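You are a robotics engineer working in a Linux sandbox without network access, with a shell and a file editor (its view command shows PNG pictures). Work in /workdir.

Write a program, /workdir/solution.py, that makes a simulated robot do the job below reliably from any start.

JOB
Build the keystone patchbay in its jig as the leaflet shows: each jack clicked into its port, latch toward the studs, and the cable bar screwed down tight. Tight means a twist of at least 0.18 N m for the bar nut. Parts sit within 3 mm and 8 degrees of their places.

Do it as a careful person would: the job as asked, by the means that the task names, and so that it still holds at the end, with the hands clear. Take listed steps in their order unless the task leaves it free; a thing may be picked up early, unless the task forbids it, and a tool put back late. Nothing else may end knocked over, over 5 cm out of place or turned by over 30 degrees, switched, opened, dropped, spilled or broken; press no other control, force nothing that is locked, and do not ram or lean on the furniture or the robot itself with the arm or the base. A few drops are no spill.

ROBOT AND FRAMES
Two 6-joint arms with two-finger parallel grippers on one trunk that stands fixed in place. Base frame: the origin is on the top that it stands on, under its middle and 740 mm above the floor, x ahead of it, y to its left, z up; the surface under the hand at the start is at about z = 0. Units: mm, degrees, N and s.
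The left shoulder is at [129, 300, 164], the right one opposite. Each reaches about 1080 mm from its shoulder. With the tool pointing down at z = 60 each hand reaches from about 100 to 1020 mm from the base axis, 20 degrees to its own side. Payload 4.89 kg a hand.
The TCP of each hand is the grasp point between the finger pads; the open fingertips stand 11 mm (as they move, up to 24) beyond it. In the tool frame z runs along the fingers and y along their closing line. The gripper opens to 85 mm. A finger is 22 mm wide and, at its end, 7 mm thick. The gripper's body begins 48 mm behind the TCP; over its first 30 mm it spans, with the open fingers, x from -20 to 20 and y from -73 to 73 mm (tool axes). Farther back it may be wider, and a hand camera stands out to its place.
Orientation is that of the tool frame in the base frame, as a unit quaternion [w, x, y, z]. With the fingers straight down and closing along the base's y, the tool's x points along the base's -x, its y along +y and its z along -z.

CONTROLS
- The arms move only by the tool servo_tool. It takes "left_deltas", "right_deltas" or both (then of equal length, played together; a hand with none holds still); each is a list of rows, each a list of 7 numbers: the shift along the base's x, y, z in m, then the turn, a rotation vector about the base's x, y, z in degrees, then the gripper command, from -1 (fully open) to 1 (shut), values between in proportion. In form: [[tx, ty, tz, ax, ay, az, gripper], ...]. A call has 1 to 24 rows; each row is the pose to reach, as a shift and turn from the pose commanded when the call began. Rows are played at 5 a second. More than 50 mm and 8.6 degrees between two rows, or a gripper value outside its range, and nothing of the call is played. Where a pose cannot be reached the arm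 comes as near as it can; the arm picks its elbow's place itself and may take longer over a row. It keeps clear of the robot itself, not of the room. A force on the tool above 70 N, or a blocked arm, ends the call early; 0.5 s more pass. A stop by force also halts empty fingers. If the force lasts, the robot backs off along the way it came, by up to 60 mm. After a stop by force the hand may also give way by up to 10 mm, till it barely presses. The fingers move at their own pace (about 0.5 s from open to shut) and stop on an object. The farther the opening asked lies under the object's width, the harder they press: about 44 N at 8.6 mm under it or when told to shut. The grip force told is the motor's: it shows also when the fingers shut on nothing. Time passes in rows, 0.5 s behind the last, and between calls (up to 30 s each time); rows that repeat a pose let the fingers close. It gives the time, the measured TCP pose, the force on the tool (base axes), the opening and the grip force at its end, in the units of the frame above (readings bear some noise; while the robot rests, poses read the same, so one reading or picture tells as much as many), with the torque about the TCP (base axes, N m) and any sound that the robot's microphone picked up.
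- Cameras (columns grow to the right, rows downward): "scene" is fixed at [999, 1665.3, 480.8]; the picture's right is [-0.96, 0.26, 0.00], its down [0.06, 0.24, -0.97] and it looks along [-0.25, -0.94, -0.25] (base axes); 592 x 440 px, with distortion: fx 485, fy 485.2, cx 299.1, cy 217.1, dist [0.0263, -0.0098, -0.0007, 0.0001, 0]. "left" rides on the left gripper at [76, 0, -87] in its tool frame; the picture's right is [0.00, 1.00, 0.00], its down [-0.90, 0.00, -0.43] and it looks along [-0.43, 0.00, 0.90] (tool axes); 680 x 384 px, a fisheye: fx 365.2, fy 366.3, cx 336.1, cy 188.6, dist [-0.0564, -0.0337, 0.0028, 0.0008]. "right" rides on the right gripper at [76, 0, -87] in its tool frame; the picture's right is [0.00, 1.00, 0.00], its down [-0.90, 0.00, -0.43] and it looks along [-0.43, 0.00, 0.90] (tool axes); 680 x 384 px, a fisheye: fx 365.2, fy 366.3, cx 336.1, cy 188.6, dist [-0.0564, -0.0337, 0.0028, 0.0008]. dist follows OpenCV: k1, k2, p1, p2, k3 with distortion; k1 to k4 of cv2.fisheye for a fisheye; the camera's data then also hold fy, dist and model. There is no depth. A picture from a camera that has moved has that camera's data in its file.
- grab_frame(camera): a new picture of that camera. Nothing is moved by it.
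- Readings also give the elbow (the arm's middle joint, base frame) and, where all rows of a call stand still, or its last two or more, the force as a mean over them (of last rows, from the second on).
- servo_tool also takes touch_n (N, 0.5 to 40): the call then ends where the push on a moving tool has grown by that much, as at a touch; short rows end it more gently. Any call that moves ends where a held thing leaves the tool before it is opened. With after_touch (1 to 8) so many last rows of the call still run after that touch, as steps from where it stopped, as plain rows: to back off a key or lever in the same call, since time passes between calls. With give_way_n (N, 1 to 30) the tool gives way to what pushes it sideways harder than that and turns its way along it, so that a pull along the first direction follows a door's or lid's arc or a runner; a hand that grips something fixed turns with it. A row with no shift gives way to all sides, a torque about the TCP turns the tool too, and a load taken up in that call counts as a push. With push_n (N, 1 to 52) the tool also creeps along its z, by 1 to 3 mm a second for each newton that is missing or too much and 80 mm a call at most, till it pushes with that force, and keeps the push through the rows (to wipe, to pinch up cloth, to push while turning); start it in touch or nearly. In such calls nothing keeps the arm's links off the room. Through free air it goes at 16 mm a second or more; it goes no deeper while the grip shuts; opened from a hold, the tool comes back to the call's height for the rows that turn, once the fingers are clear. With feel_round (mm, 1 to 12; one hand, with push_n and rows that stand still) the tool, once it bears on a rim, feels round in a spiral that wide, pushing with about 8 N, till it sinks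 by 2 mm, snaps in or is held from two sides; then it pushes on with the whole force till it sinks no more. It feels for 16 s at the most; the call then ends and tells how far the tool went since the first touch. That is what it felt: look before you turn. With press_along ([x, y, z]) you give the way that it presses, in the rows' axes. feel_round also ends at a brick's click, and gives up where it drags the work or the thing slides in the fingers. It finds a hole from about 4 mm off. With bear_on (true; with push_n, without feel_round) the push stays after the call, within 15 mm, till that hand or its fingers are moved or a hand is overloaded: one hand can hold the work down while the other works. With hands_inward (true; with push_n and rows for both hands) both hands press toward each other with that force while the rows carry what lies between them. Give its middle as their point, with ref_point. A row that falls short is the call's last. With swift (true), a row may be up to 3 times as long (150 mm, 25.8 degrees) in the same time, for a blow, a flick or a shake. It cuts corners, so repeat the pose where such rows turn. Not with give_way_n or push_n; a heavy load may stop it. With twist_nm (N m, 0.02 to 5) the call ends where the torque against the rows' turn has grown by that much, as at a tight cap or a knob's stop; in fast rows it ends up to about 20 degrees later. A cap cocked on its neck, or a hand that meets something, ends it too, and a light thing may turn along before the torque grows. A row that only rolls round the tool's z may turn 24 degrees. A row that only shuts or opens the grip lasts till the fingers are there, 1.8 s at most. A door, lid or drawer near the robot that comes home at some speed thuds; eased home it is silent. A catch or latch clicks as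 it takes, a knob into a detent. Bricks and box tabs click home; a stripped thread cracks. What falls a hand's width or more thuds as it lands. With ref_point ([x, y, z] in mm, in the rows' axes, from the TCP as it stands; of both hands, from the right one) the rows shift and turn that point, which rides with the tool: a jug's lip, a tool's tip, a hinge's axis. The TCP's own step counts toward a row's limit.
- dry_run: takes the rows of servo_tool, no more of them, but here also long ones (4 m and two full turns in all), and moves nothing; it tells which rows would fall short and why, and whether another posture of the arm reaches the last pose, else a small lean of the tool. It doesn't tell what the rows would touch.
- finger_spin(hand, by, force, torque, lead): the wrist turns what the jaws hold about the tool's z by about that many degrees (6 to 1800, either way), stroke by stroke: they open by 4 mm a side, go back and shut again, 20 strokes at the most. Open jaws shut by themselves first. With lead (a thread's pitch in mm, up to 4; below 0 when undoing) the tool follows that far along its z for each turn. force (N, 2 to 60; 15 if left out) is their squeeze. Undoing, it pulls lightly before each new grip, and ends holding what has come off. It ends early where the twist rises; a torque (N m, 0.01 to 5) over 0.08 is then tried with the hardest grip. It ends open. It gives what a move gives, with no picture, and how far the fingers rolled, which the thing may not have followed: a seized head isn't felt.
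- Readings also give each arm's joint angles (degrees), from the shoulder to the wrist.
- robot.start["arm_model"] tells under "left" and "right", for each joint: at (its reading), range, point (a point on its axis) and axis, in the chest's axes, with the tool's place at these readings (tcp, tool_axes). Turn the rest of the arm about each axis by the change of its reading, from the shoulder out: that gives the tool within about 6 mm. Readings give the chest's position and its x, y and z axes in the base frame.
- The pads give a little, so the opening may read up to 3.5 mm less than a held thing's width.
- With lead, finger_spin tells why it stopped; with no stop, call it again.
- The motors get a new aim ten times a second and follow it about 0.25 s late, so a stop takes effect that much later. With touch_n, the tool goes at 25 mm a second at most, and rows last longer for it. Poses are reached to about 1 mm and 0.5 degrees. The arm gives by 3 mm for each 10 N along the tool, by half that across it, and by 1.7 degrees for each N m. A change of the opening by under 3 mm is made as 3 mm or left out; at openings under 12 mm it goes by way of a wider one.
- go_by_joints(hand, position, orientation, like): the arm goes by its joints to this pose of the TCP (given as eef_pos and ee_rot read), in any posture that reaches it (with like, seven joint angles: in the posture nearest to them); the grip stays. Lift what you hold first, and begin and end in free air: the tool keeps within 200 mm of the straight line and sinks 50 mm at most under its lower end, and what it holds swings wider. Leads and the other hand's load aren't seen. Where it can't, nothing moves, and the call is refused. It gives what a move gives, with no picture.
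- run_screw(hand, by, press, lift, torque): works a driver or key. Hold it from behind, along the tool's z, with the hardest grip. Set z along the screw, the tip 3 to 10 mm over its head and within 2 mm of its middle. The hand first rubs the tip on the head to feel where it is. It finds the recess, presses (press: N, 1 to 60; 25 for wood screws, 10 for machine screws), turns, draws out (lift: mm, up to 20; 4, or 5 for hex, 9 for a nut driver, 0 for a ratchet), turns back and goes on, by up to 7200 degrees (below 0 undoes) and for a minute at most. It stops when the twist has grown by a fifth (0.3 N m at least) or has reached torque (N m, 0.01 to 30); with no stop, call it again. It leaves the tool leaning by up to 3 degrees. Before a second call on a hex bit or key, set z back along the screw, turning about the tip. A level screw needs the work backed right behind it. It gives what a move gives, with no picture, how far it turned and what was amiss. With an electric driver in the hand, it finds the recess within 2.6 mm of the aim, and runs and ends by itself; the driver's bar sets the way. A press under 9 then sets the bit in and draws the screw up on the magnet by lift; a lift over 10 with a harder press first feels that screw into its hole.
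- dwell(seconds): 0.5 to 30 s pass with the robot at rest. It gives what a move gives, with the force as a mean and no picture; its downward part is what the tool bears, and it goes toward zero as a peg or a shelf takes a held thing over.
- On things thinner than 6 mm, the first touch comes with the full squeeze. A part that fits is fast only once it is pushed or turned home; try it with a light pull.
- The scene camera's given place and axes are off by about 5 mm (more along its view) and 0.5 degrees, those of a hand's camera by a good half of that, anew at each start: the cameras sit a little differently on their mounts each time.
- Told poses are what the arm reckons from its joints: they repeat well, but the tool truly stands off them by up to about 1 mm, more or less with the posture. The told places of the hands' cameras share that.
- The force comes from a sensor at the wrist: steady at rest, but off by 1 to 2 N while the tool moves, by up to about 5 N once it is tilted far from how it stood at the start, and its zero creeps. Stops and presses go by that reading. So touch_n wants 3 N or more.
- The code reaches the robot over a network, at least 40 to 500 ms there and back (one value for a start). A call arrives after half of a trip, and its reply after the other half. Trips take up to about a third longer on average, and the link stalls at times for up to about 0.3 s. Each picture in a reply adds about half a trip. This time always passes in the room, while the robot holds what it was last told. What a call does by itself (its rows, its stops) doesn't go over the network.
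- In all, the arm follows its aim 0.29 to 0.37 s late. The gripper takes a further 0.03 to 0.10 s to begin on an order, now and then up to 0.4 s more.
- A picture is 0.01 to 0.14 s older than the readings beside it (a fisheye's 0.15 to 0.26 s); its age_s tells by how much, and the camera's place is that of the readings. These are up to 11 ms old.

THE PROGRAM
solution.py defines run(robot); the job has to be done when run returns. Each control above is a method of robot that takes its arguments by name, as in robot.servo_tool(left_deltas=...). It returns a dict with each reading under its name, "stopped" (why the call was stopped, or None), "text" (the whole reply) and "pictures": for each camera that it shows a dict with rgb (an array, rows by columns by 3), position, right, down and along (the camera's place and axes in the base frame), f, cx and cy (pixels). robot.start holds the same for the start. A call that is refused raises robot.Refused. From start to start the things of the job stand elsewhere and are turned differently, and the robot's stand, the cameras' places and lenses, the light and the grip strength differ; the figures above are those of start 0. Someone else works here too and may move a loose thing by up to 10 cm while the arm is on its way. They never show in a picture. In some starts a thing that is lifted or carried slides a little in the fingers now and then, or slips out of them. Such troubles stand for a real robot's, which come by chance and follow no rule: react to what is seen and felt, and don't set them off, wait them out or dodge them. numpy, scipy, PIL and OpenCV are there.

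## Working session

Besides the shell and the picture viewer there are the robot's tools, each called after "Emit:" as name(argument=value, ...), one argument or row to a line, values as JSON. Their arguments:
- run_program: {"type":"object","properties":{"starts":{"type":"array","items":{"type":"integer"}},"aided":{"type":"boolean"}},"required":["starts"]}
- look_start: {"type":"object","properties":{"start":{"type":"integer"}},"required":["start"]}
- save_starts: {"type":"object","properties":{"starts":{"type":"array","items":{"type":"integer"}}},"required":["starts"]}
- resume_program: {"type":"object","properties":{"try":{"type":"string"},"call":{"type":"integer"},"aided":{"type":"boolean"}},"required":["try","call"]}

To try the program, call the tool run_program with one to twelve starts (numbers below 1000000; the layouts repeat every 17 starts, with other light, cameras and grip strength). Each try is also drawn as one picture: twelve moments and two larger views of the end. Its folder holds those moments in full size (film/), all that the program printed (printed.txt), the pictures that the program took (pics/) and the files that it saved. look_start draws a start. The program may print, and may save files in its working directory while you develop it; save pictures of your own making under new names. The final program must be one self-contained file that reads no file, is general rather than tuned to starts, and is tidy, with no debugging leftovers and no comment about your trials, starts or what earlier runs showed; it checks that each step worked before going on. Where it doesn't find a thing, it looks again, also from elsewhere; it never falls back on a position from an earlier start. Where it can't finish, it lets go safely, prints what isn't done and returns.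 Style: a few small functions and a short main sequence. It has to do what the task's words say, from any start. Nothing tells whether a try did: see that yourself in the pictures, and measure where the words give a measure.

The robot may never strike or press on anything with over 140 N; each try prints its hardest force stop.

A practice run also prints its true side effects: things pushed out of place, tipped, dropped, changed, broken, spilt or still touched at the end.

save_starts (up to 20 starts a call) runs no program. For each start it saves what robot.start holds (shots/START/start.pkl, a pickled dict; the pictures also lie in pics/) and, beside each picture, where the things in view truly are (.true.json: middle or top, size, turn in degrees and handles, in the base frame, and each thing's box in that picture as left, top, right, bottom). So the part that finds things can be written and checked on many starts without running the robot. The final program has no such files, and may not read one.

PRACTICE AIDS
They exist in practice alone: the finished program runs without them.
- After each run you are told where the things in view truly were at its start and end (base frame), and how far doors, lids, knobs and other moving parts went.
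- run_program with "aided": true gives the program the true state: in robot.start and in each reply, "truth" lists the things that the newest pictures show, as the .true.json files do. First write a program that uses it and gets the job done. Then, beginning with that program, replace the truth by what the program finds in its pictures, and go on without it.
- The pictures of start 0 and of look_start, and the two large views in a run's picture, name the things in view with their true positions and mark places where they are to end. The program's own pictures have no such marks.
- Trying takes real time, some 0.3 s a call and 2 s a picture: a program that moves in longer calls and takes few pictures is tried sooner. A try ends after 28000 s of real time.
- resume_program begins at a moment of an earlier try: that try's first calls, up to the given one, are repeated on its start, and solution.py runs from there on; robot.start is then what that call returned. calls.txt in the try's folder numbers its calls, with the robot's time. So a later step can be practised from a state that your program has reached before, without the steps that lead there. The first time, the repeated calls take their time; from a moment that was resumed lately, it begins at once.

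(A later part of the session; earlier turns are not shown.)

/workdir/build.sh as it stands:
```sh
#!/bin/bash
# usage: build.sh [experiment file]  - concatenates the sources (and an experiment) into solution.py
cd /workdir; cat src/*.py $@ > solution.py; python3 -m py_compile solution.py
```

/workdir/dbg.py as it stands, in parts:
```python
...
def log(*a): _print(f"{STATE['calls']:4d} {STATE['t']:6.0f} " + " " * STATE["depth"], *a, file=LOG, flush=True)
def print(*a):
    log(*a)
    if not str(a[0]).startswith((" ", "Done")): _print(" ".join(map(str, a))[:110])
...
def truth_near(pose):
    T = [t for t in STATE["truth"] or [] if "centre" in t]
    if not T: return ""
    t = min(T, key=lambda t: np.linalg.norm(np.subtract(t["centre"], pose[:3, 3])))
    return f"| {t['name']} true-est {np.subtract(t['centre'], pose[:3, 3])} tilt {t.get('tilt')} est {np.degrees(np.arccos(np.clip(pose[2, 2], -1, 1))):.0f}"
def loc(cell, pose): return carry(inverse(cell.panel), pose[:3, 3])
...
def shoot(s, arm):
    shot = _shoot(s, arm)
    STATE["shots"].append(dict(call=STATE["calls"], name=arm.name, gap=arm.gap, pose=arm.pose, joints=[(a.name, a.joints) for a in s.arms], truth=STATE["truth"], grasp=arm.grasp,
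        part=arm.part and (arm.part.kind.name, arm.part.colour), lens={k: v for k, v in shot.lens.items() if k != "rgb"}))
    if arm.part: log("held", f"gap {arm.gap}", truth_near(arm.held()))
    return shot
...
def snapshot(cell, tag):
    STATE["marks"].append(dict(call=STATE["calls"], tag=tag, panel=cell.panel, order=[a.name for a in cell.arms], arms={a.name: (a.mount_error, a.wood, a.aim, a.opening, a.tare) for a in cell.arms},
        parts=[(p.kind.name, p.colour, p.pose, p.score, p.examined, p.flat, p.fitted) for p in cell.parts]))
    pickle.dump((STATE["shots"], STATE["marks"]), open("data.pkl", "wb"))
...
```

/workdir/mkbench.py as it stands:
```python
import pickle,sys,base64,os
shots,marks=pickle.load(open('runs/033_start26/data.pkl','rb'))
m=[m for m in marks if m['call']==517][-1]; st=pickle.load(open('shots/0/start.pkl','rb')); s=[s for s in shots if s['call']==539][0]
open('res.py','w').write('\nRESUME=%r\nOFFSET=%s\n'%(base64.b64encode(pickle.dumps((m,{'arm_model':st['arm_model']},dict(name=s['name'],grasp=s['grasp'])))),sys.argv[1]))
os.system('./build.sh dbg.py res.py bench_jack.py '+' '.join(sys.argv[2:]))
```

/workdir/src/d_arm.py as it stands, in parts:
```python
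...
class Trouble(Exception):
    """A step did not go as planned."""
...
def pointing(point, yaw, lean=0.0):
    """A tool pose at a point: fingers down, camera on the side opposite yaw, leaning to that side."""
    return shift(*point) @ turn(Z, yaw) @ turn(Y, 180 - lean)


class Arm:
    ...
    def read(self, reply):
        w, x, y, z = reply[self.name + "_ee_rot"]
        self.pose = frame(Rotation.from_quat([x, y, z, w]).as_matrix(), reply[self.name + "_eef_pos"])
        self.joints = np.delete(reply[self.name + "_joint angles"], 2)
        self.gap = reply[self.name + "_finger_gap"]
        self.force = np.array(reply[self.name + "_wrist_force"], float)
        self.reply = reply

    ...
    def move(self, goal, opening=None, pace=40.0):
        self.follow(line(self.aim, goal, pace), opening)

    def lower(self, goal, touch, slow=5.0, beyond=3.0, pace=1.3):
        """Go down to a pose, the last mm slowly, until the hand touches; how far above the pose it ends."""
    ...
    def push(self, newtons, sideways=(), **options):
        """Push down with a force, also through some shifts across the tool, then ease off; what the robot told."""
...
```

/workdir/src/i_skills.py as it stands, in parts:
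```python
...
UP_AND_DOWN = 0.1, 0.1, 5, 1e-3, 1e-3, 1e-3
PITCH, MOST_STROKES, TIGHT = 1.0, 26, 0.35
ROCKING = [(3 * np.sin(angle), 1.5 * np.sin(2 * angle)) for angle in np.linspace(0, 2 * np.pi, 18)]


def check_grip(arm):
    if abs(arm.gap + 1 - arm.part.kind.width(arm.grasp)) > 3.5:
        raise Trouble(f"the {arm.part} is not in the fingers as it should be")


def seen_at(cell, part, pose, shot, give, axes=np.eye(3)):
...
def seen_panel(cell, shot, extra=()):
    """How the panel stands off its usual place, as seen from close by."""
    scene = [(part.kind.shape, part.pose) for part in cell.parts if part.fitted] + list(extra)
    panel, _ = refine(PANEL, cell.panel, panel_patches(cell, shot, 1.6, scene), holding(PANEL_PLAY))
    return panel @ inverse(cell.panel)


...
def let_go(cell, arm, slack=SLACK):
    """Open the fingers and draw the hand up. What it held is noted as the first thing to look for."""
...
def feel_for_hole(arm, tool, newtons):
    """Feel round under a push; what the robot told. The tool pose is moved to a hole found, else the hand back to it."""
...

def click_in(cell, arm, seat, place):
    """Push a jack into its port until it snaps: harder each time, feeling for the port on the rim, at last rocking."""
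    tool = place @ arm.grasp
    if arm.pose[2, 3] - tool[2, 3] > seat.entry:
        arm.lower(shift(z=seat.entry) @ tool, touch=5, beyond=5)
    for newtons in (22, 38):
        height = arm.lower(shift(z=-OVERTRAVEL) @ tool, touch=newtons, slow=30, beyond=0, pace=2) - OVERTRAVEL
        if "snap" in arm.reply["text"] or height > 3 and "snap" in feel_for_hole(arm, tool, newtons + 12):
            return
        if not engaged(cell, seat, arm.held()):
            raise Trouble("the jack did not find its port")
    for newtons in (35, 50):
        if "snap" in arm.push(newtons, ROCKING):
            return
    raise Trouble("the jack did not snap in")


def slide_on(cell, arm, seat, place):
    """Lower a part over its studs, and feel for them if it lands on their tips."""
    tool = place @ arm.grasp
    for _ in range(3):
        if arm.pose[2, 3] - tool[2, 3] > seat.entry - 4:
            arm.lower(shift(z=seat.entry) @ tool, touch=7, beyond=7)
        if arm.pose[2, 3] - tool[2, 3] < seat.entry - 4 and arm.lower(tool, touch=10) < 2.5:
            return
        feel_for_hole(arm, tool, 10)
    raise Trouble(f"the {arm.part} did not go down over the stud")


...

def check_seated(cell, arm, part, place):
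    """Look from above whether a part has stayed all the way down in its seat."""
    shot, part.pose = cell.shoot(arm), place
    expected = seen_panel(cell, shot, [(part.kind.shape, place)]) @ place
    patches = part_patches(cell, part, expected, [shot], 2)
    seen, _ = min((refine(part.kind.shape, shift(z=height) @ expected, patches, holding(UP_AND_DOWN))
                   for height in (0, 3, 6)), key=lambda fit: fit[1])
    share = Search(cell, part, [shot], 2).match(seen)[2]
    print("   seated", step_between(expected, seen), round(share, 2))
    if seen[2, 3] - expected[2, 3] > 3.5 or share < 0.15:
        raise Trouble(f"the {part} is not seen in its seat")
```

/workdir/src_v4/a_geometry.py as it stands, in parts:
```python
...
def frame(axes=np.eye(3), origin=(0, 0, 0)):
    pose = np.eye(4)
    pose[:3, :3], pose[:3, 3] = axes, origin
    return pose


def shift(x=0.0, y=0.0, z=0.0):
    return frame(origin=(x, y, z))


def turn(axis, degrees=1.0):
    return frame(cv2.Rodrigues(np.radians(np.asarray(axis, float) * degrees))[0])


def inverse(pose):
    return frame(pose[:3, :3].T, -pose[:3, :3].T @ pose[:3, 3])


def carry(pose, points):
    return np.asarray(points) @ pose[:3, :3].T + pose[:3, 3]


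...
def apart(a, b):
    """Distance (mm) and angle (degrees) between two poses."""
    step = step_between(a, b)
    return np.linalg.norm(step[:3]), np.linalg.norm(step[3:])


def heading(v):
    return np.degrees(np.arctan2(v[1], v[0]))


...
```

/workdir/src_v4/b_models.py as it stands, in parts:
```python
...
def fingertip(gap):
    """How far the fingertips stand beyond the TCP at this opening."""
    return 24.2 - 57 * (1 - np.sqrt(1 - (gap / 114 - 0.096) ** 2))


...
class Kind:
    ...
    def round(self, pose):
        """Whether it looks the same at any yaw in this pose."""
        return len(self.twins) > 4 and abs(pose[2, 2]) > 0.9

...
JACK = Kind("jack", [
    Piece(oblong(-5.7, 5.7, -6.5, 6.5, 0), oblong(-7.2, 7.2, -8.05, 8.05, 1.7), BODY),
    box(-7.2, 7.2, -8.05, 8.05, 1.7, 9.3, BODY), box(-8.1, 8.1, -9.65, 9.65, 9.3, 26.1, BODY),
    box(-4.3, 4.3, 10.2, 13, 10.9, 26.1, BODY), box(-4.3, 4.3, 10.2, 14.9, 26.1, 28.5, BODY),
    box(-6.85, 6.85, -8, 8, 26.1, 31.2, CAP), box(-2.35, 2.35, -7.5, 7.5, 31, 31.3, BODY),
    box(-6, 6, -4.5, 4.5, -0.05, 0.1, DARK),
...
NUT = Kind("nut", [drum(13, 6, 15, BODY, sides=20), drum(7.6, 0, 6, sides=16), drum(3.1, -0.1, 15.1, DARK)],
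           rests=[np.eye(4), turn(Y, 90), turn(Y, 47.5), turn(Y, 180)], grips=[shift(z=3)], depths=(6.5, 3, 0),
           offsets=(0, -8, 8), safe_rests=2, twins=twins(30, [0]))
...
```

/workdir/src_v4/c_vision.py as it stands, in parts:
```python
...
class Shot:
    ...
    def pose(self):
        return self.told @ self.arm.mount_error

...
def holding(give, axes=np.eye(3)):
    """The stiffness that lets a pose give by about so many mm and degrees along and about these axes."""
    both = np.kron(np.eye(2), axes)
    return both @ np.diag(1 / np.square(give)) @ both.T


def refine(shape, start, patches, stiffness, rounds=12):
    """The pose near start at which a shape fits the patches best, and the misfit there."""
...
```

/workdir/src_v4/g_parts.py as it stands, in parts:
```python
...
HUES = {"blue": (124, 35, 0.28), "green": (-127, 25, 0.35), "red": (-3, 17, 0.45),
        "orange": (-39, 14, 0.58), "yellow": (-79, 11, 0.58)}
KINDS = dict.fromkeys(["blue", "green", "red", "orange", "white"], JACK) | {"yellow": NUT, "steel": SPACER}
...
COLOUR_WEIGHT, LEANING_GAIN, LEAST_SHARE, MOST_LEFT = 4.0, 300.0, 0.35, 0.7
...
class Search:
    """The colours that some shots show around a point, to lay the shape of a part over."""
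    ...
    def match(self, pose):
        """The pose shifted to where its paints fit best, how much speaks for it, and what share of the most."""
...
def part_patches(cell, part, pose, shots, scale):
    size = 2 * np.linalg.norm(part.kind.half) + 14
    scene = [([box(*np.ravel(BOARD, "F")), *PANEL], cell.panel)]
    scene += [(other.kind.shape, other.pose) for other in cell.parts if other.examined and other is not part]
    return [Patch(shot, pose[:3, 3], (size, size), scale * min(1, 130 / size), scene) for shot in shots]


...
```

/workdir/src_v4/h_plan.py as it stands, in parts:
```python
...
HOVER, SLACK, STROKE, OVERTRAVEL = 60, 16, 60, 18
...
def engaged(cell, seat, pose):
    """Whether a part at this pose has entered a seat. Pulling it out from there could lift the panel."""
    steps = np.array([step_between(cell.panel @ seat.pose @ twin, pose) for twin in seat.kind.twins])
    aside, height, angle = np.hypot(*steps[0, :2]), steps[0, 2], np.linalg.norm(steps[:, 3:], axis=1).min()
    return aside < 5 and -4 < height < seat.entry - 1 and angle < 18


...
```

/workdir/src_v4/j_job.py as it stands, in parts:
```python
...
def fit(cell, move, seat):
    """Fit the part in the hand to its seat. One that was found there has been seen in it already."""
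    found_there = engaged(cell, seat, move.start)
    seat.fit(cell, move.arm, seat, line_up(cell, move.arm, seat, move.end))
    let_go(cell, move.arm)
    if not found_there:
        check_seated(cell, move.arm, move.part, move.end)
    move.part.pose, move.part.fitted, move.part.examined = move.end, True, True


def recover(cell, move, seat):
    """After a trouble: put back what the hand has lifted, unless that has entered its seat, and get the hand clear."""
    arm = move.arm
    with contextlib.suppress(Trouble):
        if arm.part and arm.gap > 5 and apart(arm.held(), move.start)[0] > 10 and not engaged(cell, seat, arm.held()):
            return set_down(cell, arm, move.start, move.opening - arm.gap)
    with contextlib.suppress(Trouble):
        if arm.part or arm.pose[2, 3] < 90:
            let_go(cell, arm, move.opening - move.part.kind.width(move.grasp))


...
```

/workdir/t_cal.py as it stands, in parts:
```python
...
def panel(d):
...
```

```bash
cd /workdir; cat > ex_tilt.py <<'EOF'

def EXPERIMENT(cell, arm, seat, place):
    # tilt the hand about the jack's nose, as if the jack had turned in the fingers
    nose = place @ shift(z=-15.6)
    place = nose @ turn(Y, TILT) @ inverse(nose) @ place
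    arm.move(shift(z=seat.entry + 4) @ place @ arm.grasp)
    try: click_in(cell, arm, seat, place)
    finally: cell.shoot(arm)
EOF
echo "TILT=-9" > ex_par.py; python3 mkbench.py "(2.5,-0.3)" ex_tilt.py ex_par.py
```

```text
(no output)
```

Emit:
resume_program(
  try="033_start26",
  call=541,
  aided=true,
)

```text
start 26: the program ran to its end; ended at 2264 s after 460 calls; force stops 0; side effects: none; picture: runs/037_start26/film.png
truly, at the start (base frame, mm): spacer tube middle [598.0, 365.0, 25.0], turned -76.0 degrees; spacer tube middle [515.0, 478.0, 25.0], turned -64.0 degrees; cable bar middle [390.0, 284.0, 23.0], turned -135.0 degrees; panel jack middle [556.0, 378.0, 17.0], turned 127.0 degrees; panel jack middle [125.0, 259.0, 17.0], turned 2.0 degrees; panel jack middle [502.0, 343.0, 17.0], turned 77.0 degrees; panel jack middle [249.0, 55.0, 17.0], turned -69.0 degrees; panel jack middle [419.0, 387.0, 17.0], turned 151.0 degrees; panel jack middle [388.0, 523.0, 17.0], turned -103.0 degrees; panel jack middle [230.0, 156.0, 17.0], turned 136.0 degrees; panel jack middle [156.0, 124.0, 17.0], turned 5.0 degrees; bar nut middle [377.0, 197.0, 16.0], turned 117.0 degrees; bar nut middle [327.0, 149.0, 16.0], turned -47.0 degrees; patchbay leaflet middle [537.0, 105.0, 133.0], turned -135.0 degrees; blue network lead middle [567.0, 749.0, 3.0]; white network lead middle [616.0, 700.0, 3.0]
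truly, at the end (base frame, mm): spacer tube middle [598.0, 363.0, 25.0], turned -75.0 degrees; spacer tube middle [515.0, 476.0, 25.0], turned -64.0 degrees; cable bar middle [390.0, 283.0, 23.0], turned -135.0 degrees; panel jack middle [356.0, 435.0, 24.0], turned -135.0 degrees; panel jack middle [339.0, 418.0, 24.0], turned -135.0 degrees; panel jack middle [322.0, 401.0, 25.0], turned -136.0 degrees; panel jack middle [237.0, 316.0, 25.0], turned -135.0 degrees; panel jack middle [288.0, 368.0, 26.0], turned -134.0 degrees; panel jack middle [271.0, 350.0, 25.0], turned -135.0 degrees; panel jack middle [254.0, 333.0, 24.0], turned -135.0 degrees; panel jack middle [305.0, 384.0, 25.0], turned -135.0 degrees; bar nut middle [377.0, 196.0, 16.0], turned 117.0 degrees; bar nut middle [327.0, 148.0, 16.0], turned -47.0 degrees; keystone panel middle [298.0, 374.0, 35.0], turned -135.0 degrees; patchbay kit board middle [348.0, 325.0, 10.0], turned -135.0 degrees; patchbay leaflet middle [537.0, 105.0, 133.0], turned -135.0 degrees
Trouble with the white jack in port 5: the jack did not snap in.
Trouble with the white jack in port 5: the jack did not snap in.
Trouble with the white jack in port 5: no white jack was found.
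Trouble with the white jack in port 5: the jack did not snap in.
sim 2264.0 real 1529 calls 1001
```

```bash
cd /workdir; cat > ll.sh <<'EOF'
#!/bin/bash
cut -c1-${1:-220} runs/$(ls runs | tail -1)/log.txt | sed 's/; the commanded pose is now the measured one//'
EOF
chmod +x ll.sh; ./ll.sh
```

```text
 541      0  bench [ 0.9  0.5 -0.1  0.2 -0.1  0. ] [11.  -1.9 24.2]
 544   1184    servo_ {'touch_n': 5} z 55.6 F [-0.7, 0.5, -1.0] Tz 0.01 gap 24.8 touch
 545   1187    servo_ {'touch_n': 22} z 52.6 F [-0.1, 2.8, -0.3] Tz 0.01 gap 24.8 touch
 546   1195    servo_ {'push_n': 34, 'feel_round': 3} z 51.6 F [-0.7, 0.6, 0.6] Tz -0.06 gap 24.8 stopped in row 6 (right hand): it sank and bears again, or is held from two sides; the commanded pose is now the measured 
 547   1198    servo_ {'touch_n': 38} z 43.1 F [1.4, -6.2, 26.7] Tz 0.03 gap 24.4 
 548   1198  held gap 24.4 | panel jack true-est [0.6 0.4 7.7] tilt 8 est 8
 548   1198  Trouble the jack did not find its port
 550   1202  LOCATE the white jack in port 5
 556   1210  examine white False [11.4 -3.4 20.3] flat | panel jack true-est [0.6 0.4 7.7] tilt 8 est 8
 562   1226  spotted [('white', 0, 130, 0.0), ('steel', -204, 220, 0.91), ('yellow', 71, 181, 0.94), ('yellow', 140, 180, 0.93), ('steel', -224, 81, 0.78), ('white', 3, -102, 0.74), ('white', 10, -7, 0.71), ('white', 246
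 569   1242  examine white False [   3.1 -102.1   18.7] LEANING | panel jack true-est [ 64.6 -75.1   9.3] tilt 8 est 0
 575   1253  examine white True [11.2 -2.9 27.1] LEANING | panel jack true-est [0.1 0.7 0.9] tilt 8 est 9
 575   1253  MOVE white right [11.2 -2.9 27.1] -> seat lean 9 0 width 24.6 
 580   1270  seen_at [-0.1  0.3  0.   0.  -0.  -1.3] | panel jack true-est [0.2 0.4 0.9] tilt 8 est 9
 582   1275    servo_ {'touch_n': 6} z 49.7 F [-0.4, -1.0, 0.2] Tz 0.01 gap 40.3 
 584   1277  held gap 24.8 | panel jack true-est [0.4 0.3 0.8] tilt 8 est 9
 584   1277  seen_at [ 0.5  0.4 -0.1  0.1  0.2  1.6] | panel jack true-est [-0.  -0.1  1. ] tilt 8 est 9
 585   1280    servo_ {'touch_n': 22} z 50.0 F [-1.6, -1.4, 1.2] Tz 0.09 gap 24.8 touch
 586   1283    servo_ {'touch_n': 38} z 46.1 F [-4.0, -8.0, 33.2] Tz 0.05 gap 24.8 
 587   1289    servo_ {'push_n': 35} z 42.4 F [-2.3, -6.6, 38.5] Tz 0.07 gap 24.4 
 592   1302    servo_ {'push_n': 50} z 42.1 F [-3.1, -3.6, 52.3] Tz 0.07 gap 24.4 
 598   1313  Trouble with the white jack in port 5: the jack did not snap in.
 598   1313  LOCATE the white jack in port 5
 604   1320  examine white False [ 9.9 -3.1 19.1] LEANING | panel jack true-est [-1.6 -1.4  8.9] tilt 7 est 7
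 610   1336  spotted [('white', 0, 130, 0.0), ('steel', -224, 81, 0.78), ('white', 246, -183, 0.64), ('white', 59, -245, 0.57), ('yellow', 71, 181, 0.94), ('yellow', 141, 180, 0.89), ('white', 11, -9, 0.78), ('white', 10
 617   1353  examine white False [  10.  -102.3   18.4] LEANING | panel jack true-est [ 68.7 -71.4   9.6] tilt 7 est 0
 623   1365  examine white False [130.1  27.7  23.8] LEANING | panel jack true-est [10.4 52.5  1.3] tilt 1 est 0
 634   1398  examine white False [ 245.6 -183.3   15.9] LEANING | panel jack true-est [241.4 -14.7   9.3] tilt 1 est 0
 641   1413  examine white False [-119.3   29.7   23.5] LEANING | panel jack true-est [-48.1  -3.7   0.3] tilt 0 est 0
 647   1424  examine white True [12.9 -3.  27.6] LEANING | panel jack true-est [0.4 0.8 0.4] tilt 7 est 9
 647   1424  MOVE white right [12.9 -3.  27.6] -> seat lean 9 0 width 24.6 
 655   1452  seen_at [ 0.7  0.7  0.   0.  -0.  -1.9] | panel jack true-est [-0.3  0.1  0.4] tilt 7 est 9
 657   1458    servo_ {'touch_n': 6} z 50.7 F [-0.9, -1.1, 0.6] Tz 0.03 gap 40.7 
 659   1460  held gap 25.2 | panel jack true-est [ 0.2  0.1 -0.1] tilt 7 est 9
 659   1460  seen_at [ 1.1  0.8 -0.1  0.   0.1  0.5] | panel jack true-est [-1.  -0.7  0.6] tilt 7 est 9
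 660   1462    servo_ {'touch_n': 22} z 50.8 F [-0.7, -1.5, 1.9] Tz 0.25 gap 24.8 touch
 661   1466    servo_ {'touch_n': 38} z 46.8 F [-4.0, -9.4, 33.9] Tz 0.17 gap 24.8 
 662   1472    servo_ {'push_n': 35} z 42.7 F [-1.7, -8.7, 37.2] Tz 0.26 gap 24.8 
 667   1484    servo_ {'push_n': 50} z 42.2 F [-1.9, -2.8, 51.2] Tz 0.26 gap 24.8 
 673   1496  Trouble with the white jack in port 5: the jack did not snap in.
 673   1496  LOCATE the white jack in port 5
 679   1503  examine white False [ 9.2 -2.6 19.1] LEANING | panel jack true-est [-2.5 -2.6  7.9] tilt 7 est 7
 685   1520  spotted [('white', 0, 130, 0.0), ('yellow', 71, 182, 0.97), ('yellow', 139, 182, 0.93), ('steel', -224, 81, 0.92), ('white', -238, 67, 0.74), ('white', 12, -12, 0.7), ('white', -119, 28, 0.63), ('white', -2,
 695   1546  examine steel True [-224.1   82.1   24.9] flat | spacer tube true-est [-0.2  0.1 -0.1] tilt 0 est 0
 695   1546  examine white False [-237.7   66.8   23.4] LEANING | spacer tube true-est [  1.  -20.5   1.3] tilt 0 est 0
 701   1557  examine white False [-119.2   28.1   26.6] LEANING | panel jack true-est [-46.9  -4.8  -2.7] tilt 0 est 0
 707   1569  examine white False [ -1.7 -94.2  23.7] LEANING | panel jack true-est [ 71.7 -59.    1.3] tilt 2 est 0
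 714   1582  examine white False [ 12.1 -11.8  31.9] LEANING | panel jack true-est [ 6.1 -7.  -4.9] tilt 7 est 0
 742   1640  spotted [('white', 0, 130, 0.0), ('yellow', 140, 180, 0.96), ('steel', -204, 221, 0.96), ('yellow', 71, 181, 0.96), ('steel', -224, 81, 0.93), ('white', 12, -6, 0.72), ('white', 125, -26, 0.61), ('white', 12
 748   1660  examine white False [125.7  30.3  23.8] LEANING | panel jack true-est [ 5.5 51.2  1.3] tilt 1 est 0
 748   1660  examine white False [125.1 -25.5  26.7] LEANING | panel jack true-est [44.6 11.4 -1.6] tilt 1 est 0
 754   1674  examine white False [-124.    30.1   23.7] LEANING | panel jack true-est [-51.6  -6.8   0.2] tilt 0 est 0
 754   1674  examine white False [-120.2  -26.7   28.2] LEANING | panel jack true-est [ -8.8 -44.2  -4.3] tilt 0 est 0
 761   1696  examine white False [ 241.3 -214.5   15.9] LEANING | panel jack true-est [260.5 -39.8   9.3] tilt 1 est 0
 767   1707  examine white False [ 426.7 -226.2   16.1] LEANING | folded green t-shirt true-est [-224.3 -239.7   -5.7] tilt 0 est 0
 775   1730  examine white False [-469.  -303.5   15.1] LEANING | blue network lead true-est [ 152.1 -173.6  -12.7] tilt None est 0
 817   1810  spotted [('white', 0, 130, 0.0), ('yellow', 140, 180, 0.97), ('yellow', 71, 181, 0.96), ('steel', -224, 81, 0.91), ('steel', -204, 219, 0.89), ('white', 12, -6, 0.72), ('white', 127, -23, 0.58), ('blue', 595
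 823   1836  examine white False [127.6  26.6  24.9] LEANING | panel jack true-est [ 9.5 49.9  0.3] tilt 1 est 0
 823   1836  examine white False [127.  -22.7  26.8] LEANING | panel jack true-est [43.9 14.7 -1.7] tilt 1 est 0
 829   1852  examine steel True [-224.    81.9   24.9] flat | spacer tube true-est [ 0.  -0.1 -0.1] tilt 0 est 0
 829   1852  examine white False [-289.5   52.4   23.4] LEANING | spacer tube true-est [-25.3 -67.2   1.3] tilt 0 est 0
 829   1852  examine white False [-206.1   39.5   23.5] LEANING | spacer tube true-est [ 42.7 -17.3   1.3] tilt 0 est 0
 829   1852  examine white False [-219.8  -15.3   23.4] LEANING | spacer tube true-est [ 71.8 -65.7   1.3] tilt 0 est 0
 829   1852  examine white False [-275.1   37.7   23.4] LEANING | spacer tube true-est [ -4.7 -67.5   1.3] tilt 0 est 0
 829   1852  examine white False [-215.8   53.6   23.4] LEANING | spacer tube true-est [ 25.9 -14.3   1.3] tilt 0 est 0
 835   1868  examine white False [-275.5  -31.5   23.4] LEANING | spacer tube true-est [  44.  -116.6    1.3] tilt 0 est 0
 835   1868  examine white False [-207.   -31.    23.4] LEANING | spacer tube true-est [ 92.  -67.7   1.3] tilt 0 est 0
 835   1868  Trouble with the white jack in port 5: no white jack was found.
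 835   1868  LOCATE the white jack in port 5
 842   1884  examine white False [ 302.9 -175.3   16. ] LEANING | panel jack true-est [276.2  31.5   9.3] tilt 1 est 0
 848   1894  spotted [('white', 0, 130, 0.0), ('yellow', 140, 180, 0.97), ('yellow', 71, 181, 0.96), ('steel', -224, 82, 0.91), ('steel', -204, 219, 0.89), ('white', 12, -6, 0.72), ('blue', 595, 473, 0.57), ('white', 575
 856   1917  examine white False [ 216.  -336.4   15.9] LEANING | panel jack true-est [ 328.9 -143.7    9.3] tilt 1 est 0
 863   1936  examine white False [-289.5  -16.8   23.4] LEANING | spacer tube true-est [  23.7 -116.1    1.3] tilt 0 est 0
 869   1946  examine white False [-122.6   27.5   25.5] LEANING | panel jack true-est [-48.9  -7.6  -1.7] tilt 0 est 0
 869   1946  examine white False [-121.2  -23.4   30.1] LEANING | panel jack true-est [-11.8 -42.6  -6.2] tilt 0 est 0
 875   1962  examine white False [-453.   -67.8   15.2] LEANING | blue network lead true-est [ -3.6   4.1 -12.7] tilt None est 0
 882   1978  examine white False [132.5 -30.   23.8] LEANING | panel jack true-est [53.  13.4  1.3] tilt 1 est 0
 895   2020  examine blue False [595.4 473.1  16.4] LEANING | flat box leaflet true-est [-124.6   60.4 -242.7] tilt 0 est 0
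 895   2020  examine white False [575.4 475.   16.4] LEANING | flat box leaflet true-est [-140.1   47.6 -242.7] tilt 0 est 0
 925   2084  spotted [('white', 0, 130, 0.0), ('white', 637, -327, 0.44), ('yellow', 141, 181, 0.96), ('steel', -204, 221, 0.96), ('yellow', 72, 182, 0.95), ('steel', -224, 82, 0.9), ('white', 11, -7, 0.75), ('white', -2
 931   2102  examine white False [-479.7  -70.1   15.1] LEANING | blue network lead true-est [-20.8 -16.5 -12.7] tilt None est 0
 937   2113  examine white False [-124.2   30.    23.8] LEANING | panel jack true-est [-51.7  -7.    0. ] tilt 0 est 0
 937   2113  examine white False [-122.4  -24.5   27.6] LEANING | panel jack true-est [-11.9 -44.3  -3.7] tilt 0 est 0
 944   2131  examine white False [ -1.8 -98.   21.5] LEANING | panel jack true-est [ 74.3 -61.7   3.5] tilt 2 est 0
 950   2142  examine white True [12.9 -2.9 26.8] LEANING | panel jack true-est [ 0.3 -0.1  0.3] tilt 7 est 8
 950   2142  MOVE white right [12.9 -2.9 26.8] -> seat lean 8 0 width 24.6 
 959   2171  seen_at [ 0.8  0.3  0.   0.  -0.  -1.9] | panel jack true-est [-0.5 -0.5  0.3] tilt 7 est 8
 961   2176    servo_ {'touch_n': 6} z 50.4 F [-1.0, -1.1, 0.8] Tz 0.02 gap 40.3 
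 963   2178  held gap 25.2 | panel jack true-est [-0.5 -0.8 -0.7] tilt 6 est 8
 963   2178  seen_at [ 0.4 -0.2  0.   0.   0.1  1. ] | panel jack true-est [-0.8 -0.5  0.2] tilt 6 est 8
 964   2181    servo_ {'touch_n': 22} z 50.3 F [-1.4, -0.5, 0.9] Tz 0.05 gap 24.8 touch
 965   2184    servo_ {'touch_n': 38} z 47.3 F [-3.2, -8.9, 33.6] Tz 0.19 gap 24.8 
 966   2190    servo_ {'push_n': 35} z 42.5 F [-1.0, -4.8, 37.8] Tz 0.27 gap 24.8 
 972   2204    servo_ {'push_n': 50} z 42.0 F [-4.2, -2.4, 52.2] Tz 0.2 gap 24.8 
 978   2215  Trouble with the white jack in port 5: the jack did not snap in.
 978   2215  LOCATE the white jack in port 5
 984   2223  examine white True [12.4 -3.4 23.7] flat | panel jack true-est [ 0.4 -1.9  3.3] tilt 7 est 0
 984   2223  MOVE white right [12.4 -3.4 23.7] -> seat lean 0 0 width 24.6 
 988   2234  seen_at [ 0.8  0.1  0.  -0.  -0.   1.1] | panel jack true-est [-0.4 -1.9  3.3] tilt 7 est 0
 990   2240    servo_ {'touch_n': 6} z 47.1 F [-1.8, -1.4, 0.9] Tz -0.02 gap 39.9 
 992   2241  held gap 25.2 | panel jack true-est [-0.1 -1.9  2.8] tilt 6 est 0
 992   2241  seen_at [ 0.8  0.8 -0.  -0.  -0.  -1.1] | panel jack true-est [-0.9 -2.7  3.3] tilt 6 est 0
 993   2244    servo_ {'touch_n': 22} z 47.0 F [-1.1, -1.2, 0.8] Tz -0.09 gap 25.2 touch
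 994   2247    servo_ {'touch_n': 38} z 46.6 F [-5.0, -11.5, 31.2] Tz -0.19 gap 25.2 
 995   2253    servo_ {'push_n': 35} z 40.7 F [-2.5, -9.1, 34.7] Tz -0.16 gap 24.8  heard: snap
```

```bash
cd /workdir; python3 - <<'EOF'
p='src/i_skills.py'; s=open(p).read()
old=s[s.index("def click_in("):s.index("def slide_on(")]
new='''def press_home(cell, arm, place):
    """Let go of a jack that has stuck in its port, and rock it in with the shut fingertips on its cap."""
    tool = frame((place @ arm.grasp)[:3, :3], carry(place, JACK_CAP) + fingertip(0) * Z)
    let_go(cell, arm)
    arm.move(shift(z=22) @ tool, 0)
    for newtons in (20, 35, 50):
        arm.lower(tool, touch=5, slow=10)
        if "snap" in arm.push(newtons, ROCKING) or arm.pose[2, 3] - tool[2, 3] < 1:
            return
    raise Trouble("the jack did not snap in")


def click_in(cell, arm, seat, place):
    """Push a jack into its port until it snaps, harder each time, and feel for the port if it stays on the rim."""
    tool = place @ arm.grasp
    if arm.pose[2, 3] - tool[2, 3] > seat.entry:
        arm.lower(shift(z=seat.entry) @ tool, touch=5, beyond=5)
    for newtons in (22, 38):
        height = arm.lower(shift(z=-OVERTRAVEL) @ tool, touch=newtons, slow=30, beyond=0, pace=2) - OVERTRAVEL
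        if "snap" in arm.reply["text"] or height > 3 and "snap" in feel_for_hole(arm, tool, newtons + 12):
            return
        if arm.pose[2, 3] - tool[2, 3] > seat.entry - 1:
            raise Trouble("the jack did not find its port")
    press_home(cell, arm, place)


'''
s=s.replace(old,new)
s=s.replace("ROCKING = [(3 * np.sin(angle), 1.5 * np.sin(2 * angle)) for angle in np.linspace(0, 2 * np.pi, 18)]\n","JACK_CAP = np.array([0, 0, 31.3]) - JACK.middle\nROCKING = [(4 * np.sin(angle), 1.5 * np.sin(2 * angle)) for angle in np.linspace(0, 2 * np.pi, 18)]\n")
open(p,'w').write(s)
EOF
cat > ex_tilt.py <<'EOF'

_press = press_home
def EXPERIMENT(cell, arm, seat, place):
    # tilt the hand about the jack's nose, as if the jack had turned in the fingers
    global press_home
    upright = place
    def press_home(cell, arm, _):
        cell.shoot(arm); _press(cell, arm, shift(*cell.panel[:3, :3] @ np.r_[ERR, 0]) @ upright)
    nose = place @ shift(z=-15.6)
    place = nose @ turn(Y, TILT) @ inverse(nose) @ place
    arm.move(shift(z=seat.entry + 4) @ place @ arm.grasp)
    try: click_in(cell, arm, seat, place)
    except Trouble as t: log("Trouble", t)
    let_go(cell, arm); cell.shoot(arm); log(truth_near(upright))
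    raise SystemExit
EOF
echo "TILT=-9; ERR=(0,0)" > ex_par.py; python3 mkbench.py "(2.5,-0.3)" ex_tilt.py ex_par.py
```

```text
(no output)
```

Emit:
resume_program(
  try="033_start26",
  call=541,
  aided=true,
)

```text
start 26: the program ran to its end; ended at 1203 s after 8 calls; force stops 0; side effects: none; picture: runs/038_start26/film.png
truly, at the start (base frame, mm): spacer tube middle [598.0, 365.0, 25.0], turned -76.0 degrees; spacer tube middle [515.0, 478.0, 25.0], turned -64.0 degrees; cable bar middle [390.0, 284.0, 23.0], turned -135.0 degrees; panel jack middle [556.0, 378.0, 17.0], turned 127.0 degrees; panel jack middle [125.0, 259.0, 17.0], turned 2.0 degrees; panel jack middle [502.0, 343.0, 17.0], turned 77.0 degrees; panel jack middle [249.0, 55.0, 17.0], turned -69.0 degrees; panel jack middle [419.0, 387.0, 17.0], turned 151.0 degrees; panel jack middle [388.0, 523.0, 17.0], turned -103.0 degrees; panel jack middle [230.0, 156.0, 17.0], turned 136.0 degrees; panel jack middle [156.0, 124.0, 17.0], turned 5.0 degrees; bar nut middle [377.0, 197.0, 16.0], turned 117.0 degrees; bar nut middle [327.0, 149.0, 16.0], turned -47.0 degrees; patchbay leaflet middle [537.0, 105.0, 133.0], turned -135.0 degrees; blue network lead middle [567.0, 749.0, 3.0]; white network lead middle [616.0, 700.0, 3.0]
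truly, at the end (base frame, mm): spacer tube middle [598.0, 365.0, 25.0], turned -76.0 degrees; spacer tube middle [515.0, 478.0, 25.0], turned -64.0 degrees; cable bar middle [390.0, 284.0, 23.0], turned -135.0 degrees; panel jack middle [356.0, 438.0, 24.0], turned -135.0 degrees; panel jack middle [339.0, 421.0, 24.0], turned -135.0 degrees; panel jack middle [322.0, 404.0, 25.0], turned -136.0 degrees; panel jack middle [237.0, 319.0, 25.0], turned -135.0 degrees; panel jack middle [288.0, 371.0, 25.0], turned -135.0 degrees; panel jack middle [271.0, 353.0, 25.0], turned -135.0 degrees; panel jack middle [254.0, 336.0, 24.0], turned -135.0 degrees; panel jack middle [306.0, 387.0, 25.0], turned -135.0 degrees; bar nut middle [377.0, 197.0, 16.0], turned 117.0 degrees; bar nut middle [328.0, 149.0, 16.0], turned -47.0 degrees; keystone panel middle [299.0, 376.0, 35.0], turned -135.0 degrees; patchbay kit board middle [348.0, 327.0, 10.0], turned -135.0 degrees; patchbay leaflet middle [537.0, 105.0, 133.0], turned -135.0 degrees
sim 1202.0 real 62 calls 549
```

```bash
cd /workdir; ./ll.sh
```

```text
 541      0  bench [ 0.9  0.5 -0.1  0.2 -0.1  0. ] [11.  -1.9 24.2]
 544   1185    servo_ {'touch_n': 5} z 54.7 F [-0.8, -1.1, 0.4] Tz 0.0 gap 24.4 touch
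 545   1187    servo_ {'touch_n': 22} z 54.7 F [-0.4, -1.0, 0.9] Tz 0.0 gap 24.4 touch
 546   1198    servo_ {'push_n': 34, 'feel_round': 3} z 42.9 F [-0.7, -2.7, -0.1] Tz -0.04 gap 24.4 stopped in row 6 (right hand): it sank and bears again, or is held from two sides; the commanded pose is now the measure
 549   1202  | panel jack true-est [0.3 2.8 0.8] tilt 4 est 0
```

```bash
cd /workdir; cat >> ex_tilt.py <<'EOF'
_feel = feel_for_hole
def feel_for_hole(arm, tool, newtons):
    return _feel(arm, tool, 14) if arm.pose[2, 3] - tool[2, 3] > 6 else ""
EOF
echo "TILT=-9; ERR=(0,0)" > ex_par.py; python3 mkbench.py "(2.5,-0.3)" ex_tilt.py ex_par.py
```

```text
(no output)
```

Emit:
resume_program(
  try="033_start26",
  call=541,
  aided=true,
)

```text
start 26: the program ran to its end; ended at 1230 s after 23 calls; force stops 0; side effects: none; picture: runs/039_start26/film.png
truly, at the start (base frame, mm): spacer tube middle [598.0, 365.0, 25.0], turned -76.0 degrees; spacer tube middle [515.0, 478.0, 25.0], turned -64.0 degrees; cable bar middle [390.0, 284.0, 23.0], turned -135.0 degrees; panel jack middle [556.0, 378.0, 17.0], turned 127.0 degrees; panel jack middle [125.0, 259.0, 17.0], turned 2.0 degrees; panel jack middle [502.0, 343.0, 17.0], turned 77.0 degrees; panel jack middle [249.0, 55.0, 17.0], turned -69.0 degrees; panel jack middle [419.0, 387.0, 17.0], turned 151.0 degrees; panel jack middle [388.0, 523.0, 17.0], turned -103.0 degrees; panel jack middle [230.0, 156.0, 17.0], turned 136.0 degrees; panel jack middle [156.0, 124.0, 17.0], turned 5.0 degrees; bar nut middle [377.0, 197.0, 16.0], turned 117.0 degrees; bar nut middle [327.0, 149.0, 16.0], turned -47.0 degrees; patchbay leaflet middle [537.0, 105.0, 133.0], turned -135.0 degrees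; blue network lead middle [567.0, 749.0, 3.0]; white network lead middle [616.0, 700.0, 3.0]
truly, at the end (base frame, mm): spacer tube middle [599.0, 365.0, 25.0], turned -76.0 degrees; spacer tube middle [515.0, 478.0, 25.0], turned -64.0 degrees; cable bar middle [391.0, 285.0, 23.0], turned -135.0 degrees; panel jack middle [357.0, 438.0, 24.0], turned -135.0 degrees; panel jack middle [340.0, 421.0, 24.0], turned -135.0 degrees; panel jack middle [323.0, 404.0, 25.0], turned -136.0 degrees; panel jack middle [238.0, 319.0, 25.0], turned -135.0 degrees; panel jack middle [289.0, 370.0, 24.0], turned -135.0 degrees; panel jack middle [272.0, 353.0, 25.0], turned -135.0 degrees; panel jack middle [255.0, 336.0, 24.0], turned -135.0 degrees; panel jack middle [306.0, 387.0, 25.0], turned -135.0 degrees; bar nut middle [377.0, 198.0, 16.0], turned 117.0 degrees; bar nut middle [328.0, 149.0, 16.0], turned -47.0 degrees; keystone panel middle [300.0, 376.0, 35.0], turned -135.0 degrees; patchbay kit board middle [348.0, 327.0, 10.0], turned -135.0 degrees; patchbay leaflet middle [537.0, 105.0, 133.0], turned -135.0 degrees
sim 1229.1 real 136 calls 564
```

```bash
cd /workdir; ./ll.sh 330
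```

```text
 541      0  bench [ 0.9  0.5 -0.1  0.2 -0.1  0. ] [11.  -1.9 24.2]
 544   1185    servo_ {'touch_n': 5} z 54.2 F [-0.6, -0.6, -0.3] Tz 0.0 gap 24.8 touch
 545   1187    servo_ {'touch_n': 22} z 52.5 F [-2.3, 2.6, -0.4] Tz 0.03 gap 24.8 touch
 546   1191    servo_ {'touch_n': 38} z 44.6 F [-4.8, 0.1, 28.6] Tz 0.04 gap 24.4 
 547   1191  held gap 24.4 | panel jack true-est [-0.   0.2  7.2] tilt 11 est 8
 551   1200    servo_ {'touch_n': 5} z 70.0 F [-1.0, -1.1, 0.8] Tz 0.01 gap 0.0 touch
 552   1206    servo_ {'push_n': 20} z 67.9 F [-3.0, -2.5, 20.1] Tz -0.02 gap 0.0 
 556   1212    servo_ {'touch_n': 5} z 68.0 F [-0.4, -1.1, 1.1] Tz 0.01 gap 0.0 touch
 557   1218    servo_ {'push_n': 35} z 63.4 F [-4.9, -11.3, 32.4] Tz 0.01 gap 0.0  heard: snap
 564   1229  | panel jack true-est [ 1.3  1.8 -0.2] tilt 0 est 0
```

```bash
cd /workdir; grep -c "seated" runs/0[23]*/log.txt 2>/dev/null | awk -F: '{s+=$2} END {print s, "checks"}'; grep -B2 "not seen in its seat" runs/*/log.txt | cut -c1-170; python3 - <<'EOF'
import glob,re,collections,numpy as np
st=collections.defaultdict(list)
for f in sorted(glob.glob('/workdir/runs/03[03]*/log.txt')):
    for l in open(f):
        if 'LOCATE' in l: kind=[k for k in ('jack','spacer on','bar','nut') if k in l][-1] if 'bar' not in l else 'bar'; kind+=' white'*('white' in l)
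        if 'seated' in l:
            v=[float(x) for x in re.findall(r'-?[\d.]+',l.split('[')[1])]; st[kind].append((v[2],v[-1]))
for k,v in st.items():
    v=np.array(v); print(k,len(v),'height',np.percentile(v[:,0],[0,10,50,90,100]).round(1),'share',np.percentile(v[:,1],[0,10,50,90,100]).round(2))
EOF
```

```text
197 checks
runs/033_start26/log.txt- 554   1213  panel [-0.9  0.4  0.  -0.   0.  -0. ]
runs/033_start26/log.txt- 554   1213     seated [-1.4  1.3  6.6 -0.  -0.   0. ] 0.79
runs/033_start26/log.txt: 554   1213  Trouble with the white jack in port 5: the white jack is not seen in its seat.
--
runs/033_start44/log.txt- 773   1558  panel [ 1.3 -0.1 -0.  -0.   0.  -0.2]
runs/033_start44/log.txt- 773   1558     seated [-0.  -0.6  1.8  0.   0.   0. ] -0.16
runs/033_start44/log.txt: 773   1558  Trouble with the nut on stud 1: the yellow nut is not seen in its seat.
jack 80 height [-1.3 -0.5  0.   0.9  1.7] share [0.4  0.56 0.73 0.82 0.88]
jack white 12 height [-1.5 -1.2  1.4  2.8  6.6] share [0.41 0.53 0.58 0.78 0.96]
spacer on 21 height [-2.4 -1.9 -0.6  0.8  1.1] share [0.37 0.39 0.43 0.57 0.65]
bar 10 height [-1.5 -1.  -0.4 -0.2 -0.1] share [0.83 0.84 0.9  0.93 0.93]
nut 20 height [-1.3 -0.9 -0.1  1.2  1.8] share [-0.16  0.87  1.02  1.06  1.07]
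```

```bash
cd /workdir; python3 - <<'EOF'
p='src/i_skills.py'; s=open(p).read()
old=s[s.index("def press_home("):s.index("def click_in(")]
new='''def press_home(cell, arm, seat):
    """Let go of a jack that has stuck in its port, and rock it in with the shut fingertips on its cap."""
    tool = pointing(carry(cell.panel @ seat.pose, JACK_CAP) + fingertip(0) * Z, heading(-arm.pose[:, 0]))
    let_go(cell, arm)
    arm.move(shift(z=22) @ tool, 0)
    for newtons in (20, 35, 50):
        arm.lower(tool, touch=5, slow=10)
        if "snap" in arm.push(newtons, ROCKING):
            return
    if arm.pose[2, 3] - tool[2, 3] > 1.2:
        raise Trouble("the jack did not snap in")


'''
s=s.replace(old,new).replace("    press_home(cell, arm, place)\n","    press_home(cell, arm, seat)\n")
s=s.replace('''arm.lower(tool, touch=10) < 2.5:
            return
''','''arm.lower(tool, touch=10) < 2.5:
            return check_grip(arm)
''')
s=s.replace('''    check_grip(arm)
    for _ in range(3):
        arm.read(''','''    check_grip(arm)
    if height > 3.5:
        raise Trouble("the nut binds on its thread")
    for _ in range(3):
        arm.read(''')
old=s[s.index("def check_seated("):]
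new='''def check_seated(cell, arm, part, place):
    """Look from above whether a part that was felt to go home is seen to stand too high after all."""
    shot, part.pose = cell.shoot(arm), place
    expected = seen_panel(cell, shot, [(part.kind.shape, place)]) @ place
    patches = part_patches(cell, part, expected, [shot], 2)
    seen, _ = min((refine(part.kind.shape, shift(z=height) @ expected, patches, holding(UP_AND_DOWN))
                   for height in (0, 3, 6)), key=lambda fit: fit[1])
    if seen[2, 3] - expected[2, 3] > 3.5 and Search(cell, part, [shot], 2).match(seen)[2] > LEAST_SHARE:
        raise Trouble(f"the {part} stands too high in its seat")
'''
s=s.replace(old,new)
open(p,'w').write(s)
p='src/j_job.py'; s=open(p).read()
s=s.replace('''    """Fit the part in the hand to its seat. One that was found there has been seen in it already."""
    found_there = engaged(cell, seat, move.start)
''','''    """Fit the part in the hand to its seat. Look at it after that, unless it was found there or has snapped in."""
    certain = seat.kind is JACK or engaged(cell, seat, move.start)
''').replace("    if not found_there:\n","    if not certain:\n")
s=s.replace('''    arm = move.arm
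    with contextlib.suppress(Trouble):
        if arm.part and arm.gap > 5 and apart(''','''    arm = move.arm
    gripping = arm.part and arm.gap > max(arm.opening, 5)
    with contextlib.suppress(Trouble):
        if gripping and apart(''')
open(p,'w').write(s)
p='src/g_parts.py'; s=open(p).read()
s=s.replace('"yellow": (-79, 11, 0.58)','"yellow": (-79, 11, 0.5)')
open(p,'w').write(s)
EOF
cat src/j_job.py | sed -n 16,40p; cat t_spot.py; ./build.sh; (OMP_NUM_THREADS=1 python3 t_spot.py 0 > ts0.txt 2>&1 & OMP_NUM_THREADS=1 python3 t_spot.py 1 > ts1.txt 2>&1; wait); cat ts0.txt ts1.txt | cut -c1-200
```

```text
def fit(cell, move, seat):
    """Fit the part in the hand to its seat. Look at it after that, unless it was found there or has snapped in."""
    certain = seat.kind is JACK or engaged(cell, seat, move.start)
    seat.fit(cell, move.arm, seat, line_up(cell, move.arm, seat, move.end))
    let_go(cell, move.arm)
    if not certain:
        check_seated(cell, move.arm, move.part, move.end)
    move.part.pose, move.part.fitted, move.part.examined = move.end, True, True


def recover(cell, move, seat):
    """After a trouble: put back what the hand has lifted, unless that has entered its seat, and get the hand clear."""
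    arm = move.arm
    gripping = arm.part and arm.gap > max(arm.opening, 5)
    with contextlib.suppress(Trouble):
        if gripping and apart(arm.held(), move.start)[0] > 10 and not engaged(cell, seat, arm.held()):
            return set_down(cell, arm, move.start, move.opening - arm.gap)
    with contextlib.suppress(Trouble):
        if arm.part or arm.pose[2, 3] < 90:
            let_go(cell, arm, move.opening - move.part.kind.width(move.grasp))


def advance(cell, seat):
from dev import *
import sys
LAB=pickle.load(open('lab.pkl','rb'))
for r in RUNS[int(sys.argv[1])::2]:
    cell,P,T,S=loadcal(r); cell.parts=[Part(BAR,'white',cell.panel@shift(0,130,22.5))]
    spot_parts(cell,[S[k] for k in S if k[0]=='s']); miss=[]; used=set()
    for t,(col,_) in zip(T,(LAB[r][i] for i in range(len(T)))):
        c=[p for p in cell.parts if p.colour==col and np.linalg.norm(p.pose[:2,3]-t['centre'][:2])<15]
        used|=set(c)
        if not c: miss.append((col,local(cell,t['centre']).round()))
    print(r[-2:],'miss',miss,'extra',[(p.colour,*local(cell,p.pose[:3,3])[:2].round().astype(int).tolist(),round(float(p.score),2)) for p in cell.parts[1:] if p not in used],'least',round(float(min(p.score for p in used)),2),flush=True)
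17 miss [] extra [] least 0.76
18 miss [] extra [('blue', 389, 13, 0.95)] least 0.75
20 miss [] extra [('yellow', 391, -33, 0.96)] least 0.83
23 miss [] extra [] least 0.8
25 miss [] extra [] least 0.85
28 miss [] extra [] least 0.85
30 miss [] extra [] least 0.76
21 miss [] extra [] least 0.84
19 miss [] extra [] least 0.92
22 miss [] extra [] least 0.93
24 miss [] extra [] least 0.79
27 miss [] extra [('yellow', 300, -95, 0.96)] least 0.67
29 miss [] extra [] least 0.78
31 miss [] extra [] least 0.8
```

```bash
cd /workdir; cat > ex_nut0.py <<'EOF'

_seats = seats
def stop_here(cell, arm, seat, place):
    cell.shoot(arm); snapshot(cell, seat.name); STATE["shots"][-1]["place"] = place
    log("stud est", loc(cell, place), [ (t["name"], loc(cell, shift(*t["centre"]))) for t in STATE["truth"] if "keystone" in t["name"]])
    raise SystemExit
def seats():
    yield [s for s in _seats() if s.kind is NUT][0]._replace(fit=stop_here)
EOF
./build.sh dbg.py ex_nut0.py
```

```text
(no output)
```

Emit:
run_program(
  starts=[3],
  aided=true,
)

```text
start 3: the program ran to its end; ended at 205 s after 91 calls; force stops 0; side effects: pp nut0 is still touched; picture: runs/040_start3/film.png
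truly, at the start (base frame, mm): spacer tube middle [465.0, 566.0, 25.0], turned 30.0 degrees; spacer tube middle [404.0, 479.0, 25.0], turned -138.0 degrees; cable bar middle [390.0, 284.0, 23.0], turned -135.0 degrees; panel jack middle [603.0, 521.0, 17.0], turned -36.0 degrees; panel jack middle [298.0, 59.0, 17.0], turned -128.0 degrees; panel jack middle [222.0, 427.0, 17.0], turned 61.0 degrees; panel jack middle [165.0, 56.0, 17.0], turned -143.0 degrees; panel jack middle [427.0, 369.0, 17.0], turned -4.0 degrees; panel jack middle [553.0, 358.0, 17.0], turned 32.0 degrees; panel jack middle [294.0, 259.0, 17.0], turned 19.0 degrees; panel jack middle [198.0, 232.0, 17.0], turned -128.0 degrees; bar nut middle [472.0, 310.0, 16.0], turned 44.0 degrees; bar nut middle [0.0, 121.0, 8.0], turned -140.0 degrees; patchbay leaflet middle [552.0, 130.0, 133.0], turned -134.0 degrees; white network lead middle [616.0, 700.0, 3.0]; blue network lead middle [567.0, 749.0, 3.0]
truly, at the end (base frame, mm): spacer tube middle [465.0, 566.0, 25.0], turned 30.0 degrees; spacer tube middle [404.0, 479.0, 25.0], turned -138.0 degrees; cable bar middle [390.0, 284.0, 23.0], turned -135.0 degrees; panel jack middle [603.0, 521.0, 17.0], turned -36.0 degrees; panel jack middle [298.0, 59.0, 17.0], turned -128.0 degrees; panel jack middle [222.0, 427.0, 17.0], turned 61.0 degrees; panel jack middle [165.0, 56.0, 17.0], turned -143.0 degrees; panel jack middle [427.0, 369.0, 17.0], turned -4.0 degrees; panel jack middle [553.0, 358.0, 17.0], turned 33.0 degrees; panel jack middle [294.0, 259.0, 17.0], turned 19.0 degrees; panel jack middle [198.0, 232.0, 17.0], turned -128.0 degrees; bar nut middle [385.0, 443.0, 75.0], turned 59.0 degrees; bar nut middle [0.0, 121.0, 8.0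], turned -140.0 degrees; keystone panel middle [298.0, 376.0, 35.0], turned -135.0 degrees; patchbay kit board middle [348.0, 327.0, 10.0], turned -135.0 degrees; patchbay leaflet middle [552.0, 130.0, 133.0], turned -134.0 degrees
sim 204.0 real 249 calls 91
```

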